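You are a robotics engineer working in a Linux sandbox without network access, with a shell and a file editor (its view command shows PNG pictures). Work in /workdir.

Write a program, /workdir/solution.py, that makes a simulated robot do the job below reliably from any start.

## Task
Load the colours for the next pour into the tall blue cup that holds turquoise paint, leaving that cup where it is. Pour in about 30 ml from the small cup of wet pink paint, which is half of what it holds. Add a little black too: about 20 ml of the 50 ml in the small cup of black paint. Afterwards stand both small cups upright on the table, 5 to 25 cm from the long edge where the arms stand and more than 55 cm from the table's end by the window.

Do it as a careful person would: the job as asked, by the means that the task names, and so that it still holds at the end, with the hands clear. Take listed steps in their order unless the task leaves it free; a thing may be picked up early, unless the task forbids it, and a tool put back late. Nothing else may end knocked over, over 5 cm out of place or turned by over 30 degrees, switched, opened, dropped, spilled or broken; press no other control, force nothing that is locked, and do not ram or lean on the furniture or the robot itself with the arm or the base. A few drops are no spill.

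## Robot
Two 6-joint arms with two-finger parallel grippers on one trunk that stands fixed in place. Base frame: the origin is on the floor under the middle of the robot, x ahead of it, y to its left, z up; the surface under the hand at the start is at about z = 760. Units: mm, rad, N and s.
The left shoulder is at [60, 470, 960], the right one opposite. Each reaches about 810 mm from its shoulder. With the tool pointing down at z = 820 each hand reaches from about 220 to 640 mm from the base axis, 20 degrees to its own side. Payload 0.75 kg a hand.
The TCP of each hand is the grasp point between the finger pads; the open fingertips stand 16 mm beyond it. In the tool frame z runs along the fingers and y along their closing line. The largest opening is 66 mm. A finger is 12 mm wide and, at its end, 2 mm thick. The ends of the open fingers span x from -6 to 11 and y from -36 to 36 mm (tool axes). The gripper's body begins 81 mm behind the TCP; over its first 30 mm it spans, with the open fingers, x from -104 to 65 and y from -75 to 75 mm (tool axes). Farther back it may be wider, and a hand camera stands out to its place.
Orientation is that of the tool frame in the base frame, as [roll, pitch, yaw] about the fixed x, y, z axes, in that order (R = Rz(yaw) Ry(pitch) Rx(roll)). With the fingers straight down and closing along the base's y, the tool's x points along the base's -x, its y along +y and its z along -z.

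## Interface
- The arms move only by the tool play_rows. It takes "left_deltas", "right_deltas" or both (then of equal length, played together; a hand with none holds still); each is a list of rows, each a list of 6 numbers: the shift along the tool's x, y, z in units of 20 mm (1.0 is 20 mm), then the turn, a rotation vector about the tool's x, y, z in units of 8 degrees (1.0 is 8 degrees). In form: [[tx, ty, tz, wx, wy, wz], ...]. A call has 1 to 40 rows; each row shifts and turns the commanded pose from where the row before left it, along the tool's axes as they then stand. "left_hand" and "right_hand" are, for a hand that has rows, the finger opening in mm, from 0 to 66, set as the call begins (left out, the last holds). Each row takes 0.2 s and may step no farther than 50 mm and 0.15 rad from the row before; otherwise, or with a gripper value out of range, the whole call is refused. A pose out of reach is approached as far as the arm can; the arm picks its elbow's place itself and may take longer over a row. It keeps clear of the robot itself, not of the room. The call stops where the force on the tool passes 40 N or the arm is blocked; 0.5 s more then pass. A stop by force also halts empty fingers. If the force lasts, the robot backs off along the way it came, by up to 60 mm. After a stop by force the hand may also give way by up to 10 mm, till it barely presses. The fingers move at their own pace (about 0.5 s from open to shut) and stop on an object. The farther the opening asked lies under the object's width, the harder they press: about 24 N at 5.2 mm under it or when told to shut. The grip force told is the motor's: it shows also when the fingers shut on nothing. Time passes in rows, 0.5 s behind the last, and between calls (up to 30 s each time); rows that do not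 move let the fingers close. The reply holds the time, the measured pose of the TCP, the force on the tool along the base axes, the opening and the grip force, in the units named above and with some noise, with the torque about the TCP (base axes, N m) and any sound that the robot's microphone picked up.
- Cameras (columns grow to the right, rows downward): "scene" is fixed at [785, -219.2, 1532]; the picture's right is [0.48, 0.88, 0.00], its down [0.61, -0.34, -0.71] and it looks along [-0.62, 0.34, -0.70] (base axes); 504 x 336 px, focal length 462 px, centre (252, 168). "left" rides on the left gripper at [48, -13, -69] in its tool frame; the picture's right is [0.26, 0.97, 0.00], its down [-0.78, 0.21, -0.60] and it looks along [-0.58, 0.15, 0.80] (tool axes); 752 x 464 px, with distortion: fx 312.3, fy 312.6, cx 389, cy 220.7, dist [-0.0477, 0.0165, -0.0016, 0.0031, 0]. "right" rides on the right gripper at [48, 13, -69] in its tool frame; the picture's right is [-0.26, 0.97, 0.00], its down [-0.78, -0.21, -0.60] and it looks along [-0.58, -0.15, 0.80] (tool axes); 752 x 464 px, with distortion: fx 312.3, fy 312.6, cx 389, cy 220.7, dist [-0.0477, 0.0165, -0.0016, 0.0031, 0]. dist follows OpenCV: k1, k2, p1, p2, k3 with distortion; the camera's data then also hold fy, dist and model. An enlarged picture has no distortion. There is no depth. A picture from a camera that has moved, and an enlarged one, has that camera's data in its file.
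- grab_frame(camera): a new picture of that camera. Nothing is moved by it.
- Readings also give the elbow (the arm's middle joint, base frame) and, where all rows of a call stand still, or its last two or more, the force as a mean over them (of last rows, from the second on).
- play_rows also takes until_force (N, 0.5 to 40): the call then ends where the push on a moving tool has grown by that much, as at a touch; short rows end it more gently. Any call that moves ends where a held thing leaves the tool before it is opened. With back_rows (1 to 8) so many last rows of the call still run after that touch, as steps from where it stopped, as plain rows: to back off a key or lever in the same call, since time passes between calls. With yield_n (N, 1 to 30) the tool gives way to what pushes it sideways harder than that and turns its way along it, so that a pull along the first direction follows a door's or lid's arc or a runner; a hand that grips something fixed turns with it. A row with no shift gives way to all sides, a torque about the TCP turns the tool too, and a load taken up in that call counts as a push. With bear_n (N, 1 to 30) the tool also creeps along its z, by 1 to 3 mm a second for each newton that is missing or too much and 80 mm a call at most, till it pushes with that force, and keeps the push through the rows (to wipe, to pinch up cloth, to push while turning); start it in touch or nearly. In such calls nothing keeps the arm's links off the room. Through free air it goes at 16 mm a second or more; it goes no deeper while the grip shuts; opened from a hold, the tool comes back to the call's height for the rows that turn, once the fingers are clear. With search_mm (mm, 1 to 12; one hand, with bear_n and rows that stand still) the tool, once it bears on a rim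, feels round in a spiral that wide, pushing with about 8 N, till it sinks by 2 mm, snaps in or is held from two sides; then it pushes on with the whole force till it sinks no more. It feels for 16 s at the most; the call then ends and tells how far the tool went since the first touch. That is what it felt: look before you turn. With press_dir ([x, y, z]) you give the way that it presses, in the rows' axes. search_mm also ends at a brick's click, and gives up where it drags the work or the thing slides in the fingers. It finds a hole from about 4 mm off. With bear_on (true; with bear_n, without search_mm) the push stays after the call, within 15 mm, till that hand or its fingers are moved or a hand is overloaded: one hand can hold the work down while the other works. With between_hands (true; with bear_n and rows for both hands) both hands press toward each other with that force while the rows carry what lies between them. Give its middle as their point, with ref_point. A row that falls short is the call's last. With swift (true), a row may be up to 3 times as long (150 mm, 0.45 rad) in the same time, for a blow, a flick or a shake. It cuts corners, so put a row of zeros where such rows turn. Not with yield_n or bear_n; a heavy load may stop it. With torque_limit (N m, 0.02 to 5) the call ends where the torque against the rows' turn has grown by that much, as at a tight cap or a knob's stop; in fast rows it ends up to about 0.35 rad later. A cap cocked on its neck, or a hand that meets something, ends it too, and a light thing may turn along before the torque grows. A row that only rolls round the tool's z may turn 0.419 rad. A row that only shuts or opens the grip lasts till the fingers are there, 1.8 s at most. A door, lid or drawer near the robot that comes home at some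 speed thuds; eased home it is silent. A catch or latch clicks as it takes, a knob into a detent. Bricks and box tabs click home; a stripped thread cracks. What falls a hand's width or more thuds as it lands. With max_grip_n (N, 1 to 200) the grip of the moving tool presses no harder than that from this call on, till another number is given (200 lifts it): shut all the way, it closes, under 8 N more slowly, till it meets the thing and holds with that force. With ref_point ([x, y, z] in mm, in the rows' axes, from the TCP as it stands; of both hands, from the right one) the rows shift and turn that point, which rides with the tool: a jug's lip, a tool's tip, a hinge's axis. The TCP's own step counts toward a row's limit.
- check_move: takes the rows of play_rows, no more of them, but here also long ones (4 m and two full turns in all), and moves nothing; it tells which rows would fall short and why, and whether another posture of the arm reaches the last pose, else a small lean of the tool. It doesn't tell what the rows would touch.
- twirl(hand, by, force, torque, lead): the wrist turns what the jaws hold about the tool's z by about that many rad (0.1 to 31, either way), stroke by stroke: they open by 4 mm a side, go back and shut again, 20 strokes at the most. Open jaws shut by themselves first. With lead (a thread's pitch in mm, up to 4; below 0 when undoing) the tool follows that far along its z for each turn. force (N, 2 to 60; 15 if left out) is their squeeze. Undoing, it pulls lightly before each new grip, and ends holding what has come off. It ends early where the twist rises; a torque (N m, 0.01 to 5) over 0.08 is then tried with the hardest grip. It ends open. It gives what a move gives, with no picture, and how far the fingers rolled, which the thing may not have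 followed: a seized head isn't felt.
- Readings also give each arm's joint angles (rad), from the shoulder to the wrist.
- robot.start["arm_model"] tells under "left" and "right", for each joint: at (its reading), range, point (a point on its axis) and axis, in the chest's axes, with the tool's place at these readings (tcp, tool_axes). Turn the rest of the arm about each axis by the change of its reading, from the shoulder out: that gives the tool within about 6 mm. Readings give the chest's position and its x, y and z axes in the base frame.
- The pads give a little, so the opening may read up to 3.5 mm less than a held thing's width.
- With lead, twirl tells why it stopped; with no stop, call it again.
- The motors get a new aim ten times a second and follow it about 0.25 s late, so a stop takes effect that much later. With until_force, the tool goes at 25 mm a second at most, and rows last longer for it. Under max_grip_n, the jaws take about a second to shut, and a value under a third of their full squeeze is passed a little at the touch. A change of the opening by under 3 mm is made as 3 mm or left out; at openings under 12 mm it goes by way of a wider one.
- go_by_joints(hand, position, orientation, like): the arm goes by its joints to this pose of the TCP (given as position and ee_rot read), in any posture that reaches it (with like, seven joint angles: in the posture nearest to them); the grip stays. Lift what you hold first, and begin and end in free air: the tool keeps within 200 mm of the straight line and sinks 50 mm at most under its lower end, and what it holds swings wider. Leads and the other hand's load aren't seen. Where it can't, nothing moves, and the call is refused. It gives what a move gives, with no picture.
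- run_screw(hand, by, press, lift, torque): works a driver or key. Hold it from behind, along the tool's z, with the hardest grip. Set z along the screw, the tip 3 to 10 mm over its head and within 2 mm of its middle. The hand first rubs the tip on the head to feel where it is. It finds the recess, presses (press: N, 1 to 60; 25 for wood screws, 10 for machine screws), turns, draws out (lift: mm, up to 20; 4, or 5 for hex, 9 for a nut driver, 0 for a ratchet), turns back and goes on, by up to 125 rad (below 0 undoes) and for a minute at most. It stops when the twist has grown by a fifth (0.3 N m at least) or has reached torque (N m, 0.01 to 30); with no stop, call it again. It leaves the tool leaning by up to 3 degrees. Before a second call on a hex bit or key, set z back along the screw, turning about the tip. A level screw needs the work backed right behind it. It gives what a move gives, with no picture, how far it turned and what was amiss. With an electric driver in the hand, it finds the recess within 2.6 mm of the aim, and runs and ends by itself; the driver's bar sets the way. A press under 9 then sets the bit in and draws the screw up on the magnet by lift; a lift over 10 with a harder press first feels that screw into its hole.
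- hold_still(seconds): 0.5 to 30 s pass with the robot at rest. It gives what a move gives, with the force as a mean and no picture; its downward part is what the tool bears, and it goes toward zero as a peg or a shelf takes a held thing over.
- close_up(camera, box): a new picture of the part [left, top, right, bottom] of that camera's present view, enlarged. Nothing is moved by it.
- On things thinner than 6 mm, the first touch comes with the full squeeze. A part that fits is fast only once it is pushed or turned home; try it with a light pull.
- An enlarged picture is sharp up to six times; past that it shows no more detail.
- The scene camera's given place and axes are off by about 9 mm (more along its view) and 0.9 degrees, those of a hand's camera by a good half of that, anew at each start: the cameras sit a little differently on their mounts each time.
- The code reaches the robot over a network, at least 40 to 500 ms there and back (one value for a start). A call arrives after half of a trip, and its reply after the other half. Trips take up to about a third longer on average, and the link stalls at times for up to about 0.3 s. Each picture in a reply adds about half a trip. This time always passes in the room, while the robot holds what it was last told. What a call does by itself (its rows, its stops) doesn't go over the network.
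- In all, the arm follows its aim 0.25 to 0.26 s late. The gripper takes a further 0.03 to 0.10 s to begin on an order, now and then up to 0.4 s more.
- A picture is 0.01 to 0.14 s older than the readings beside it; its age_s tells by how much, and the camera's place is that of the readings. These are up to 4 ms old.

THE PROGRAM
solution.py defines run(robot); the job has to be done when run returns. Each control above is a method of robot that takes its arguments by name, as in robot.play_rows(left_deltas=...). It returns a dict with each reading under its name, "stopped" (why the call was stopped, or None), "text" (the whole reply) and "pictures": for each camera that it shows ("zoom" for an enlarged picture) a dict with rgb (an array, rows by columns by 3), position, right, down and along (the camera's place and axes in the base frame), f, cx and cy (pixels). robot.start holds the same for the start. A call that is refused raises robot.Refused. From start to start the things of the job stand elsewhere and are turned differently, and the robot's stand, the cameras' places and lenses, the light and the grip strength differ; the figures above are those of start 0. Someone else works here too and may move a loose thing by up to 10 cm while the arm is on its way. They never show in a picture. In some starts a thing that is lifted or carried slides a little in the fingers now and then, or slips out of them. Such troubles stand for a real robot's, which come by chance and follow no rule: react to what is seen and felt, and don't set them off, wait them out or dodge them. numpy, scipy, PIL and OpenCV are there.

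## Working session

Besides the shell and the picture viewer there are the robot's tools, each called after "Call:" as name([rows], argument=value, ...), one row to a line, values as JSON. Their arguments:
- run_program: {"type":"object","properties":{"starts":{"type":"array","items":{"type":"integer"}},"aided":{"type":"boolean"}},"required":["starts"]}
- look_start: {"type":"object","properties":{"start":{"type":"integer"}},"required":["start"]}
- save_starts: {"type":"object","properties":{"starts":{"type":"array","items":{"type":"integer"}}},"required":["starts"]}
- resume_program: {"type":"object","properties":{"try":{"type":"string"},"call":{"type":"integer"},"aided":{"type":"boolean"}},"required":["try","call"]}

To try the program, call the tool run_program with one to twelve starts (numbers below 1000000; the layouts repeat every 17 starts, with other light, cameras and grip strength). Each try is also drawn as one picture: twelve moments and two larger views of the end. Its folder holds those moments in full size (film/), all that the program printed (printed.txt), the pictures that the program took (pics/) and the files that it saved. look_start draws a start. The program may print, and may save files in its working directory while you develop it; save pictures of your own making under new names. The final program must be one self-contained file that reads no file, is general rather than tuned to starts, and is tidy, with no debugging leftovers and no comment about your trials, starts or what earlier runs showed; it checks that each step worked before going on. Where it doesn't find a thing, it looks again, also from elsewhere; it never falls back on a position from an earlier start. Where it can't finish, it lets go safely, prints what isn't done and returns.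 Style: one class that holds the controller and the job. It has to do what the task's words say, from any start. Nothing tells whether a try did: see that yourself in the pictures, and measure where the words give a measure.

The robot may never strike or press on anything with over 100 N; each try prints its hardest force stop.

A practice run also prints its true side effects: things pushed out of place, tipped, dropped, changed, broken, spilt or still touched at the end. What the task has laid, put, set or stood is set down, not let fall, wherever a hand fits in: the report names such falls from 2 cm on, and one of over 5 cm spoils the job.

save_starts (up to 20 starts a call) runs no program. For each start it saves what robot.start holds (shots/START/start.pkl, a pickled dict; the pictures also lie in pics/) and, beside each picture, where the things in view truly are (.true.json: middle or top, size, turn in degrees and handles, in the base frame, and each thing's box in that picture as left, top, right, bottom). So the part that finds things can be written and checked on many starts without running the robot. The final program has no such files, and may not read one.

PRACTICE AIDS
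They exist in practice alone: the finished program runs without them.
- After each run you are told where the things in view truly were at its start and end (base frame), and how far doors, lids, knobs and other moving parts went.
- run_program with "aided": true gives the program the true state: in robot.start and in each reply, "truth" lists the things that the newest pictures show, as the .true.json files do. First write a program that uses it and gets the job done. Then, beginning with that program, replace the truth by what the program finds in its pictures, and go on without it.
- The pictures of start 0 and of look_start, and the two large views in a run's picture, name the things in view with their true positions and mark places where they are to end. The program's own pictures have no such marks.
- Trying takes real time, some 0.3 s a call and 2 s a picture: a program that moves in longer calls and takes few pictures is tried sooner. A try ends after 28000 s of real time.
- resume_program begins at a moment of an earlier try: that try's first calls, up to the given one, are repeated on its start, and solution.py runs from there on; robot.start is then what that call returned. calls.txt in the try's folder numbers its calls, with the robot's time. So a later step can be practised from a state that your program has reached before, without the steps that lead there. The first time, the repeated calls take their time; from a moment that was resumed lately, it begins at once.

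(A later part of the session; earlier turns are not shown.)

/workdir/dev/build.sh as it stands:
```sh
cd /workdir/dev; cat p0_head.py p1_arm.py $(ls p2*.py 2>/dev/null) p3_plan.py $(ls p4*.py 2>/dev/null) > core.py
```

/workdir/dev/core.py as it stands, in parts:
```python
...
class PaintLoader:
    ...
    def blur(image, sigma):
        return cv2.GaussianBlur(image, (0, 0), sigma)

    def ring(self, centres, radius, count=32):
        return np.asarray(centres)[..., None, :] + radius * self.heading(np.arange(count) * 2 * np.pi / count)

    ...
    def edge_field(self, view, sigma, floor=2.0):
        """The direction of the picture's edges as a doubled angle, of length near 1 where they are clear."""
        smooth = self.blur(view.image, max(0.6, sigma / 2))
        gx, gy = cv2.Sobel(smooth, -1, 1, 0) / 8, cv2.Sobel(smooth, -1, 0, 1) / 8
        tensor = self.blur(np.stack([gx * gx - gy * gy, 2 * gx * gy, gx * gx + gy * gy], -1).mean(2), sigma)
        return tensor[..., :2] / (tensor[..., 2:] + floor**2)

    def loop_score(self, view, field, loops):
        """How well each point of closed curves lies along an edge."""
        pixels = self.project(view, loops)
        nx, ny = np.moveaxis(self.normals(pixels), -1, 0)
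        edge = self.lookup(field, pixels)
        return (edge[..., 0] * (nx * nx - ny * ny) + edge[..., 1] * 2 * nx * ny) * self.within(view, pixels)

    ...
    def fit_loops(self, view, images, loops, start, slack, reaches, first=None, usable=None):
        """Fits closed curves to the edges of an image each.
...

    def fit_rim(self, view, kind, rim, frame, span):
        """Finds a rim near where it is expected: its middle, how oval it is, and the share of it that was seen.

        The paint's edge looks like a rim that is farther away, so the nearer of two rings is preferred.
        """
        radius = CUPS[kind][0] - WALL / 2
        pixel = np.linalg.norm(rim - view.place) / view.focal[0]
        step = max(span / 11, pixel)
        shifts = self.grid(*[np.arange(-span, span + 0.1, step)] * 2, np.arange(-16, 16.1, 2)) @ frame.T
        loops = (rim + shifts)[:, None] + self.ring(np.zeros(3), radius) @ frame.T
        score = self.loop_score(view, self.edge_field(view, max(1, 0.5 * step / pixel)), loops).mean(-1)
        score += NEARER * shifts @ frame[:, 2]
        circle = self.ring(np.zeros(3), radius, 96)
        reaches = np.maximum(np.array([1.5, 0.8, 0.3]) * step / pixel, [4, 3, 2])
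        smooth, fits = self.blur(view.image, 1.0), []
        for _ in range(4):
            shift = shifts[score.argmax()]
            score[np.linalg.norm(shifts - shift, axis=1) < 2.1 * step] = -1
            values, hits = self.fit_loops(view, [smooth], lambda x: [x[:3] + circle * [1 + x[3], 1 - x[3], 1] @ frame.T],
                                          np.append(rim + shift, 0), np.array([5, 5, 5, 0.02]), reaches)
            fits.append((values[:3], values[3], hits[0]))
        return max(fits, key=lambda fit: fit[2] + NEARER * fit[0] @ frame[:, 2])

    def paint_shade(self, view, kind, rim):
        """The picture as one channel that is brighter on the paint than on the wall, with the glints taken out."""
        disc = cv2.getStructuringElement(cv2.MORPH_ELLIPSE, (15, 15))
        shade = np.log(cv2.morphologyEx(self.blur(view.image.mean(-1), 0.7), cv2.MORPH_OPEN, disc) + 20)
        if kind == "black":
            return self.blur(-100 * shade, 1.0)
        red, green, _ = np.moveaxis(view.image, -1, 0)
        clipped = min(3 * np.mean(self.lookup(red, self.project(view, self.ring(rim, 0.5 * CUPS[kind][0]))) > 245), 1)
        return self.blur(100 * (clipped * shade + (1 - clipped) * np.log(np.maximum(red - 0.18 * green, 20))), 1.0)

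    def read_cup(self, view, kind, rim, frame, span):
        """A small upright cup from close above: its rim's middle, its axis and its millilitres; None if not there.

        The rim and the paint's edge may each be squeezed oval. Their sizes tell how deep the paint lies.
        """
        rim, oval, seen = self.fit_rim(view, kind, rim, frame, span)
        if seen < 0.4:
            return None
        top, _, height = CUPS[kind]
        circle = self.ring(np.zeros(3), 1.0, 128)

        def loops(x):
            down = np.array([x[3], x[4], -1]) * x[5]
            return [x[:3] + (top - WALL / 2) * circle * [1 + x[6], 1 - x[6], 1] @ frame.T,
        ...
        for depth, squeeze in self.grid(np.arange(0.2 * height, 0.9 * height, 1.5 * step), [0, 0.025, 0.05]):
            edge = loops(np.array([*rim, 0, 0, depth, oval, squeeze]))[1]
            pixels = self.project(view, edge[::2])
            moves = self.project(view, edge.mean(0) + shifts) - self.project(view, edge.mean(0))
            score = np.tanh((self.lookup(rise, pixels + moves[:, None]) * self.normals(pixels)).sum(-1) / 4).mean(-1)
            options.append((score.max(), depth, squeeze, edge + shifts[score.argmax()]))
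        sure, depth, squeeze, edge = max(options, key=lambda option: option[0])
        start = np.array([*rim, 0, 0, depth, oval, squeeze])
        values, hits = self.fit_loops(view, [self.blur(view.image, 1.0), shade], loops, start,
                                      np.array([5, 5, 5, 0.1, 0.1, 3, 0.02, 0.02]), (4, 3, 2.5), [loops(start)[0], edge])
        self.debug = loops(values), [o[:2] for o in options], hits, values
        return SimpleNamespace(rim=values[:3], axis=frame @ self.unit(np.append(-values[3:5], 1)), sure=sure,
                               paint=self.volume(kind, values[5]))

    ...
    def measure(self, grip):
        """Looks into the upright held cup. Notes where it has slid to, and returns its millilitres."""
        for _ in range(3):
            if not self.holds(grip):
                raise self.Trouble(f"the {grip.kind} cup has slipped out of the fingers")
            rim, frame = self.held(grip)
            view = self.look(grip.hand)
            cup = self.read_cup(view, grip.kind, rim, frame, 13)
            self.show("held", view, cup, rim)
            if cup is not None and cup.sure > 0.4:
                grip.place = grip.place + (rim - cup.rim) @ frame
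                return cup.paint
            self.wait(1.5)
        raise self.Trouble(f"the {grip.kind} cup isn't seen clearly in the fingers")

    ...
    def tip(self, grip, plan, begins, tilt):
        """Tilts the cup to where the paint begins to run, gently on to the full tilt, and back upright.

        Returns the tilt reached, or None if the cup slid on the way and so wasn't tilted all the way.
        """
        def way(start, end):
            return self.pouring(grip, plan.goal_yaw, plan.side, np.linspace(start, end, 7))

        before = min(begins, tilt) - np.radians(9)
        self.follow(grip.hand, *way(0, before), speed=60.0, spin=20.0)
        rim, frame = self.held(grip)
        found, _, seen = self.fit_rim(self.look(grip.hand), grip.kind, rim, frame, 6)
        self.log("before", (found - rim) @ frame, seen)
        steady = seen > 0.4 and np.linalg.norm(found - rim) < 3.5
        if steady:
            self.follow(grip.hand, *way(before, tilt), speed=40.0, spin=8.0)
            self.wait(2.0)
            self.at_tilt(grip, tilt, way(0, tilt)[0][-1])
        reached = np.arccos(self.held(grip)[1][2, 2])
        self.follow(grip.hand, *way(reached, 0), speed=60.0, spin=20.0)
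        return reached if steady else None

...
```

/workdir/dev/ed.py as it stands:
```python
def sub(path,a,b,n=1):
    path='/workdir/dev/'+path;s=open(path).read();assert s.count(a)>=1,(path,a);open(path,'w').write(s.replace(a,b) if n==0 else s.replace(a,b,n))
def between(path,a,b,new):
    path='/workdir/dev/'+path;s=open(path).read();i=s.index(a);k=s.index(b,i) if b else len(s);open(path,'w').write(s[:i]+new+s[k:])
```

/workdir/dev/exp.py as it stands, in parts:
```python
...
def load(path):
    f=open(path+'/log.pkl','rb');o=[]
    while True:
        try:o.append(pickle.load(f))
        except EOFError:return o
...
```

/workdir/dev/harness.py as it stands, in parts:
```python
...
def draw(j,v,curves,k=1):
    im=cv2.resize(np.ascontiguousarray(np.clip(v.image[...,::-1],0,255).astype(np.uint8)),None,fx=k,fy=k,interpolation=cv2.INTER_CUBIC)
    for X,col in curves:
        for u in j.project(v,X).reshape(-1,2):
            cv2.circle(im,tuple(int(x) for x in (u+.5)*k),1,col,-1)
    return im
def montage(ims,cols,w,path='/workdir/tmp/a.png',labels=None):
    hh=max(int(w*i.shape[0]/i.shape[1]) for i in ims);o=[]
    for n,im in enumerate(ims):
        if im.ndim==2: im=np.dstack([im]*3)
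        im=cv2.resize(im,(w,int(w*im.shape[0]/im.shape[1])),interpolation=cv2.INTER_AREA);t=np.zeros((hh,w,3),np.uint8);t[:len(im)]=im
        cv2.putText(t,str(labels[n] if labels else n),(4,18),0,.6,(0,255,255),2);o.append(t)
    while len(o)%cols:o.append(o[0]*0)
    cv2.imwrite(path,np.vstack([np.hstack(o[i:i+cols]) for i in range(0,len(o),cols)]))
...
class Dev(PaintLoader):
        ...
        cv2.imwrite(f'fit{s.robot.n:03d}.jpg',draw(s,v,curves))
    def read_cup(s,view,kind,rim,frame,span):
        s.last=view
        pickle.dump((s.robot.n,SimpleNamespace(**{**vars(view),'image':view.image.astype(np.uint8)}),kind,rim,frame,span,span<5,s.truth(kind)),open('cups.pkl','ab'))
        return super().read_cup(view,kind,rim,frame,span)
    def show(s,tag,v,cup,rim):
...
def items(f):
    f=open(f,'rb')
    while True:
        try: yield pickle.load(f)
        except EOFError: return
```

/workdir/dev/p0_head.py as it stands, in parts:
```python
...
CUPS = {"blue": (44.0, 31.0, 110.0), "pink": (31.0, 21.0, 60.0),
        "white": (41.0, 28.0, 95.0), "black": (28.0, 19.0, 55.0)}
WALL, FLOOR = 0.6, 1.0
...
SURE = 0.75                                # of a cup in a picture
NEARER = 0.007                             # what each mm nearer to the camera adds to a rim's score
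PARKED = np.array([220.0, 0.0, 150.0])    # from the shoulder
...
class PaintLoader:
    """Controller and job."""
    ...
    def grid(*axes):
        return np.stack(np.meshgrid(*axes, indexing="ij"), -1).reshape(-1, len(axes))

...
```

```bash
cd /workdir; grep -v " scene \| arc \|pour plan" runs/015_start44/printed.txt | cut -c1-170 | awk '/plan black/{p=1} p' | head -34; python - <<'E'
import sys;sys.path.insert(0,'dev')
from harness import *
ims=[];lab=[]
for s,ns in ((39,(78,86,93,98)),(41,(123,125,156)),(44,(194,)),(35,(93,101,124)),(37,(106,))):
    for n in ns:
        im=cv2.imread(f'runs/015_start{s}/fit{n:03d}.jpg');ims.append(im[30:400,180:600] if n not in(78,156,124) else im[:,140:660]);lab.append(f'{s}:{n}')
montage(ims,4,450,labels=lab)
E
```

```text
94 165.6 plan black True right 1 0.91 [100. 100.  45.]
97 170.6 high 1.05 [8. 2. 0.]
99 173.1 low 1.05 [2. 8. 0.]
102 175.8 standing ml 46.2 sure 0.95 [1.   0.95] moved [ 0.09 -0.   -0.4 ] lean [0.93 1.23] ov -0.003 -0.003 w 66.1 F 0.0 tilt 0 err [-4.3 -0.  -2.7]
102 175.8 standing ml 46.1 sure 0.95 [1.   0.94] moved [ 0.01 -0.07 -0.43] lean [-0.03  0.17] ov -0.004 -0.004 w 66.1 F 0.0 tilt 0 err [-4.2  0.  -3.1]
105 183.9 at cup [-2.8 -4.4  0. ] 0.99
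107 185.2 at cup [ 0.   -0.73 -0.69] 1.00
108 188.7 shut 45.80 8.80
110 190.3 held ml 49.9 sure 0.94 [0.87 0.91] moved [-1.5  0.3 -3.7] lean [ 1.39 -1.13] ov 0.004 0.019 w 45.8 F 8.0 tilt 1 err [-7.4  1.8 -7.6]
114 196.5 blue [ 7.6 -3.7  2.4] err [ 1.12 -1.22 -0.72]
117 199.4 held ml 47.8 sure 0.98 [0.98 0.97] moved [ 0.1 -1.  10.5] lean [-1.6   0.68] ov 0.029 0.022 w 44.1 F 8.1 tilt 1 err [-4.   5.7 -5. ]
119 203.4 before [-0.36  0.17 -1.43] 0.92
122 209.3 tilt 47.6 read 47.4 true 47 pos [-0.58 -0.84 -0.69] off blue [-3.9  8.4  3.7]
125 217.3 held ml 38.1 sure 0.82 [0.93 0.88] moved [-0.09  0.39 -0.27] lean [-1.83 -0.61] ov 0.030 0.022 w 44.1 F 8.0 tilt 1 err [-4.9  5.1 -4.9]
127 221.8 held ml 38.1 sure 0.83 [0.94 0.88] moved [ 0.01 -0.09 -0.09] lean [-1.85 -0.56] ov 0.029 0.022 w 44.1 F 8.4 tilt 1 err [-4.5  5.1 -5.1]
127 221.8 round black poured 11.83 cling 3.00 1.59
131 225.5 blue [-0.45  0.68  1.68] err [ 0.67 -0.55 -1.46]
134 228.9 held ml 38.3 sure 0.91 [0.96 0.87] moved [-2.2 -0.4  5.8] lean [-1.28 -0.49] ov 0.035 0.026 w 42.7 F 9.1 tilt 1 err [-5.   5.5 -5.6]
Trouble: the black cup has slid too far in the fingers.
138 236.2 held ml 38.7 sure 0.88 [0.94 0.81] moved [-0.09  0.24 -0.31] lean [-1.53 -0.61] ov 0.029 0.027 w 42.7 F 8.2 tilt 1 err [-8.   3.5 -4.9]
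139 239.9 down [ 1.   2.5 -1.4] [-9.7, -9.6, 9.4] 42.70
144 246.3 standing ml 37.4 sure 0.97 [0.99 0.98] moved [-0.6  0.7  2.6] lean [-1.07 -0.73] ov -0.002 0.000 w 65.5 F 0.1 tilt 0 err [-4.1  0.7 -3.2]
144 246.3 standing ml 37.4 sure 0.97 [0.98 0.99] moved [0.09 0.07 0.25] lean [-0.09 -0.1 ] ov -0.001 0.001 w 65.5 F 0.1 tilt 0 err [-4.1  0.8 -2.9]
150 257.9 plan black True right 1 0.98 [95. 95. 45.]
152 261.5 high 1.05 [0. 0. 0.]
154 263.9 low 1.05 [-4.  6.  0.]
157 266.5 standing ml 37.0 sure 0.90 [1.   0.86] moved [-0.03 -0.07 -0.09] lean [1.   0.98] ov -0.004 -0.003 w 65.5 F 0.0 tilt 0 err [-5.9  1.  -3.1]
157 266.5 standing ml 36.9 sure 0.88 [1.   0.81] moved [ 0.06 -0.04 -0.47] lean [-0.14  0.16] ov -0.005 -0.005 w 65.5 F 0.0 tilt 0 err [-5.8  1.1 -3.5]
160 274.2 at cup [-2.7 -4.4 -0.8] 1.00
162 275.5 at cup [-0.8  0.8 -3. ] 1.00
163 279.2 shut 45.50 8.10
165 280.8 held ml 38.0 sure 0.91 [0.98 0.91] moved [ 0.3   1.01 -1.6 ] lean [-1.34  0.01] ov 0.019 0.016 w 45.5 F 7.9 tilt 0 err [-9.2  3.4 -5.1]
169 286.8 blue [ 8.1 -6.2 -0.5] err [-0.7 -1.4 -3.6]
172 289.6 held ml 38.3 sure 0.90 [0.94 0.95] moved [ 0.07 -0.15 -0.27] lean [-2.1 -0.4] ov 0.016 0.018 w 45.5 F 8.3 tilt 1 err [-4.8  6.4 -6.5]
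```

View /workdir/tmp/a.png

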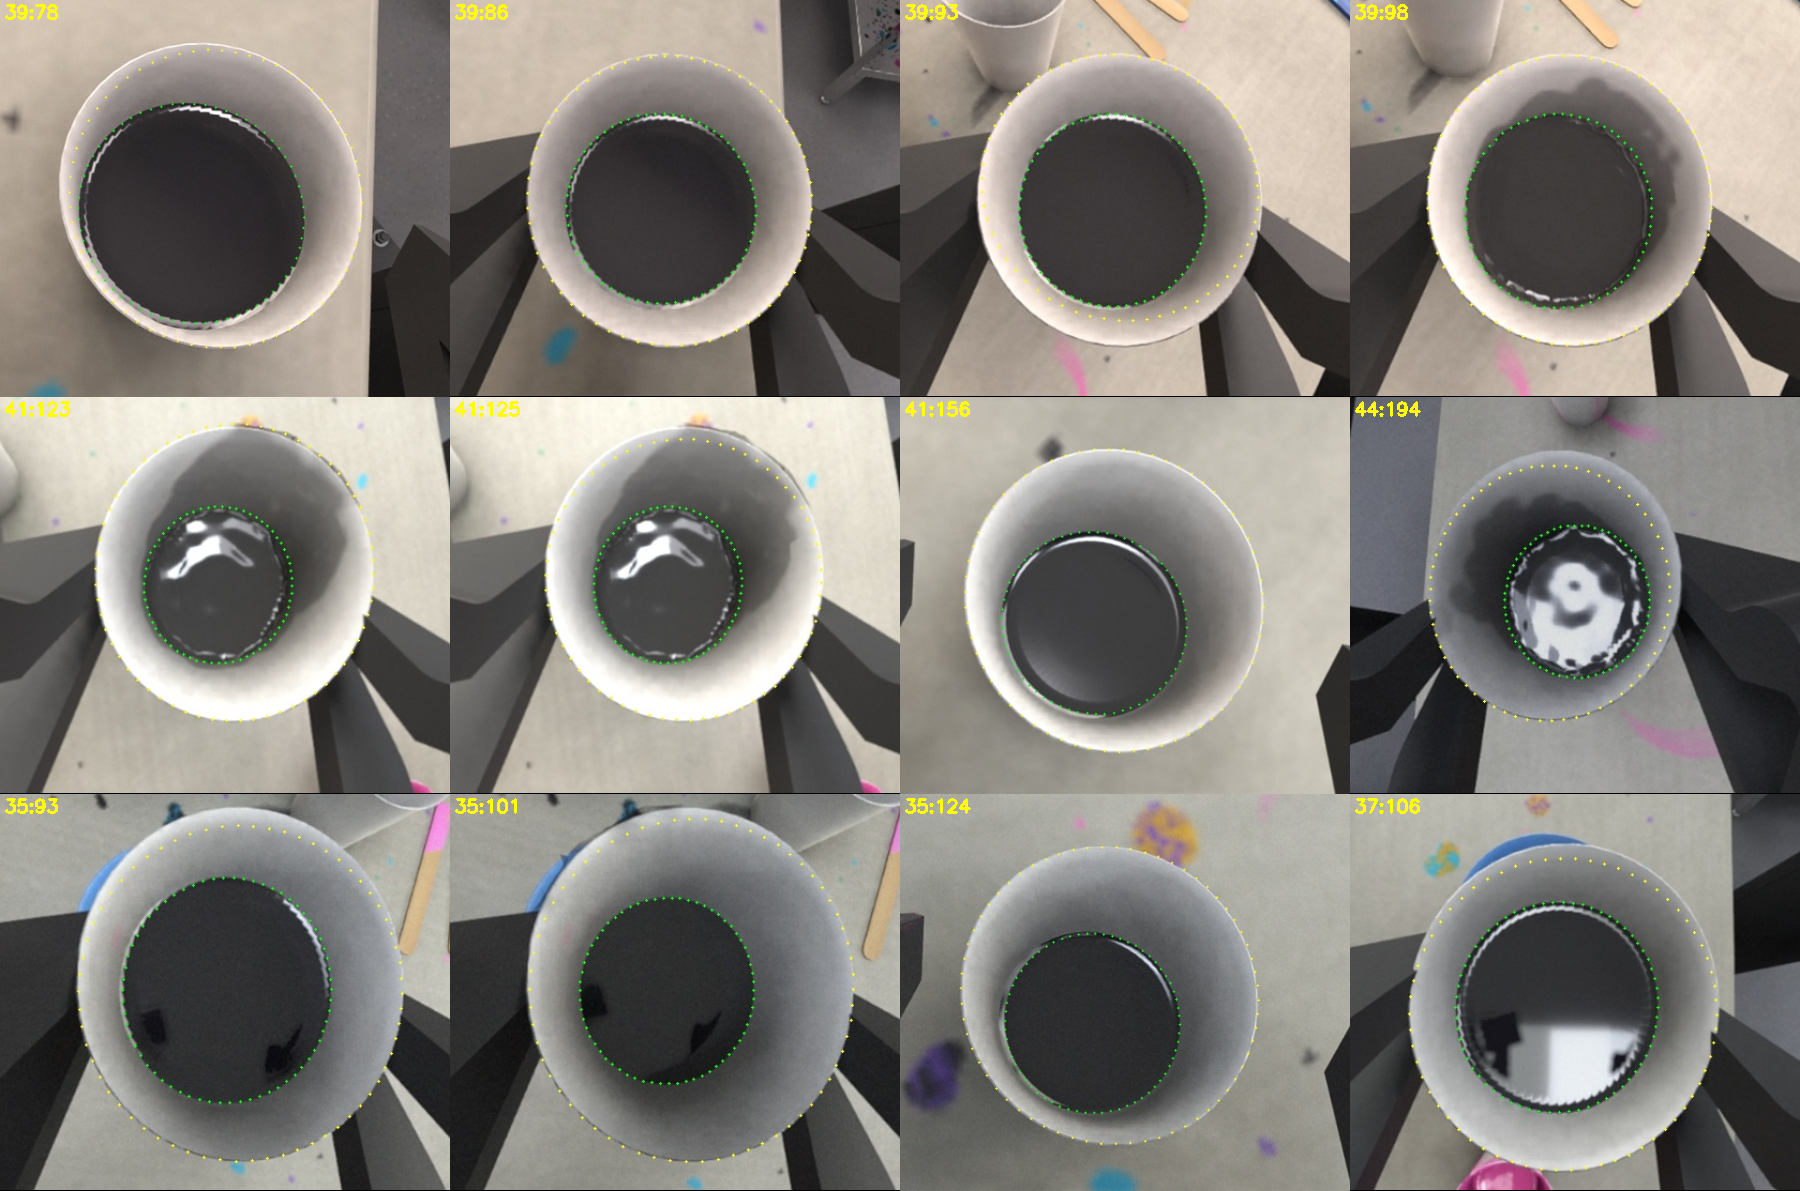

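```bash
cd /workdir/dev; python - <<'E'
from ed import sub,between
between('p2b_cups.py','    def fit_rim(','    def paint_shade','''    def sharp_edges(self, view):
        """The picture with its soft shading taken out."""
        return SimpleNamespace(**{**vars(view), "image": view.image - self.blur(view.image, SHADING)})

    def fit_rim(self, view, kind, rim, frame, span, oval=0.0):
        """Finds a rim near where it is expected: its middle, how oval it is, and the share of it that was seen.

        The paint's edge looks like a rim that is farther away, so the nearer of two rings is preferred.
        """
        view, radius = self.sharp_edges(view), CUPS[kind][0] - WALL / 2
        pixel = np.linalg.norm(rim - view.place) / view.focal[0]
        step = max(span / 11, pixel)

        def loop(x, count=96):
            return [x[..., None, :3] + self.ring(np.zeros(3), radius, count) * [1 + x[..., 3].mean(), 1 - x[..., 3].mean(), 1] @ frame.T]

        shifts = self.grid(*[np.arange(-span, span + 0.1, step)] * 2, np.arange(-16, 16.1, 2)) @ frame.T
        starts = np.column_stack([rim + shifts, np.full(len(shifts), oval)])
        score = self.loop_score(view, self.edge_field(view, max(1, 0.5 * step / pixel), FLOOR_), loop(starts, 32)[0]).mean(-1)
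        score += NEARER * shifts @ frame[:, 2]
        reaches = np.maximum(np.array([1.5, 0.8, 0.3]) * step / pixel, [4, 3, 2])
        smooth, fits = self.blur(view.image, 1.0), []
        for _ in range(4):
            best = score.argmax()
            score[np.linalg.norm(shifts - shifts[best], axis=1) < 2.1 * step] = -1
            values, hits = self.fit_loops(view, [smooth], loop, starts[best], np.array([5, 5, 5, 0.02]), reaches)
            fits.append((values[:3], values[3], hits[0]))
        return max(fits, key=lambda fit: fit[2] + NEARER * fit[0] @ frame[:, 2])

''')
sub('p2b_cups.py','def read_cup(self, view, kind, rim, frame, span):','def read_cup(self, view, kind, rim, frame, span, oval=0.0):')
sub('p2b_cups.py','rim, oval, seen = self.fit_rim(view, kind, rim, frame, span)','rim, oval, seen = self.fit_rim(view, kind, rim, frame, span, oval)')
sub('p2b_cups.py','self.fit_loops(view, [self.blur(view.image, 1.0), shade], loops','self.fit_loops(view, [self.blur(self.sharp_edges(view).image, 1.0), shade], loops')
sub('p0_head.py','NEARER = ','SHADING=4.0\nFLOOR_=1.0\nSQUEEZED=0.022\nNEARER = ')
sub('p4_job.py','grip.kind, rim, frame, 13)','grip.kind, rim, frame, 13, SQUEEZED)')
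sub('p4_job.py','grip.kind, rim, frame, 6)','grip.kind, rim, frame, 6, SQUEEZED)')
sub('harness.py','def read_cup(s,view,kind,rim,frame,span):','def read_cup(s,view,kind,rim,frame,span,*a):')
sub('harness.py','super().read_cup(view,kind,rim,frame,span)','super().read_cup(view,kind,rim,frame,span,*a)')
E
sh build.sh; cat > ../tmp/v3.py <<'E'
import sys;sys.path.insert(0,'/workdir/dev')
from harness import *
import core
from multiprocessing import Pool
cv2.setNumThreads(1)
j=PaintLoader(SimpleNamespace(start=pickle.load(open('/workdir/shots/0/start.pkl','rb'))))
for a in sys.argv[3:]: exec('core.'+a)
def one(a):
    run,c=a;n,v,kind,rim,fr,span,standing,tr=c;v.image=v.image.astype(np.float32)
    r=j.read_cup(v,kind,rim,fr,span,0 if standing else core.SQUEEZED)
    if r is None: return run,n,standing,None,None,None,None
    loops,_,hits,x=j.debug
    return run,n,standing,r,x,hits,draw(j,v,[(loops[0][::2],(0,0,255)),(loops[1][::2],(0,255,0))])[20:420,150:630]
A=[(run,c) for run in sorted(glob.glob(f'/workdir/runs/{sys.argv[1]}')) for c in items(run+'/cups.pkl') if c[2]==sys.argv[2]]
with Pool(2) as p: R=p.map(one,A)
pickle.dump(R,open('/workdir/tmp/v3.pkl','wb'))
last=None
for run,n,st,r,x,hits,im in R:
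    if run!=last: print('\n'+run[-2:],end=': ');last=run
    print('none' if r is None else '%s%.1f(%d,%d)'%('s' if st else '',r.paint,x[6]*1000,hits[0]*100),end=' ')
print()
E
cd ..; time python tmp/v3.py '015_*' black
```

```text
t0: s45.8(2,92) s45.1(-7,92) 
35: s45.2(-1,99) s44.3(-4,100) 47.1(25,75) 48.7(28,82) 32.1(28,77) 32.1(27,81) 26.1(30,84) 26.1(30,84) 26.1(28,78) s24.7(-3,85) s24.6(-2,94) 
36: s46.5(0,97) s46.4(0,98) 48.3(24,99) 48.3(25,100) 33.0(26,100) 35.2(25,100) 35.2(26,100) 35.2(26,100) 28.0(26,98) 28.4(26,98) 27.3(25,97) s25.9(-1,100) s25.9(-2,100) 
37: s44.2(-6,100) s47.0(-10,100) 48.0(20,94) 48.3(24,97) 37.9(23,97) 37.9(23,96) 29.8(23,97) 29.9(23,97) 29.9(23,97) s27.9(-4,100) s27.9(-3,100) 
38: s44.1(-1,100) s44.1(-8,100) 47.0(21,99) 47.7(19,97) 35.9(20,97) 35.7(21,97) 28.2(20,94) 28.3(20,97) 29.4(25,98) s29.0(-2,86) s28.7(-4,100) 
39: s44.8(-2,96) s45.0(-11,83) 47.0(11,99) 47.2(9,83) 47.9(5,92) 47.3(6,96) 37.9(11,94) 38.8(9,95) 38.8(10,92) 37.9(9,85) 38.1(18,95) 38.7(19,94) 38.8(15,94) 36.7(18,91) 36.8(18,90) 37.3(18,93) 28.5(18,92) 28.5(18,91) 28.4(18,92) 25.4(18,92) 25.5(18,92) 25.5(18,90) 23.6(13,96) s23.4(-17,100) s23.2(-4,100) 
40: s45.4(0,89) s45.4(-2,97) 48.0(19,94) 48.5(20,90) 35.3(17,99) 36.3(17,98) 29.6(17,96) 29.8(17,98) 29.4(17,99) s27.7(-5,100) s27.7(-2,100) 
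41: s44.2(0,100) s46.7(-8,100) 46.9(21,100) 48.0(15,100) 34.6(19,96) 34.4(20,98) 34.2(19,100) 34.7(20,94) 35.6(15,99) 27.5(19,92) 27.7(19,92) 27.7(19,93) 26.7(15,99) 25.8(20,92) 25.7(19,92) 25.7(19,93) 24.9(21,96) s27.8(1,97) s24.6(0,100) 
42: s44.8(0,99) s45.2(1,96) 46.5(32,96) 47.3(33,98) 32.4(32,96) 32.4(32,98) 27.0(32,98) 27.2(32,97) 26.8(30,97) s25.6(4,92) s25.6(1,91) 
43: s45.6(0,100) s45.7(-3,100) 48.4(21,95) 48.7(21,92) 35.3(24,80) 35.3(24,93) 36.4(21,92) 29.7(22,82) 29.3(23,92) 29.7(22,91) s29.2(-7,97) s28.2(-4,100) 
44: s46.3(-3,100) s46.1(-3,100) 47.5(25,94) 47.9(29,93) 38.1(28,91) 38.1(29,95) 38.4(33,96) 38.6(28,95) s37.4(-1,98) s37.4(-1,97) s37.0(-4,100) s36.9(-5,100) 38.0(19,96) 38.3(16,96) 32.2(14,93) 32.2(13,93) 32.4(16,90) 30.1(13,84) 32.4(14,87) 32.3(20,89) 29.6(13,90) 29.6(14,89) 29.4(9,80) s29.0(-4,97) s29.0(-4,100) 
45: s46.7(-1,100) s46.3(-1,100) 47.0(26,100) 47.7(26,100) 33.8(26,100) 33.8(27,99) 27.1(26,99) 27.2(26,100) 27.7(25,98) s25.7(1,100) s25.9(-1,100) 
real	1m38.816s
user	3m7.559s
sys	0m1.154s
```

```bash
cd /workdir; python - <<'E'
import sys;sys.path.insert(0,'dev')
from harness import *
R=pickle.load(open('tmp/v3.pkl','rb'))
want=[('39',78),('37',None),('41',156),('35',93),('39',93),('44',194),('44',217),('39',184)]
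ims=[];lab=[]
for s,n in want:
    c=[r for r in R if r[0].endswith(s) and (r[1]==n or n is None and r[2])][:2]
    for r in c: ims.append(r[6]);lab.append(f'{s}:{r[1]} {r[3].paint:.1f} {np.degrees(r[4][3:5]).round(1)}')
montage(ims,4,450,labels=lab)
E
```

```text
(no output)
```

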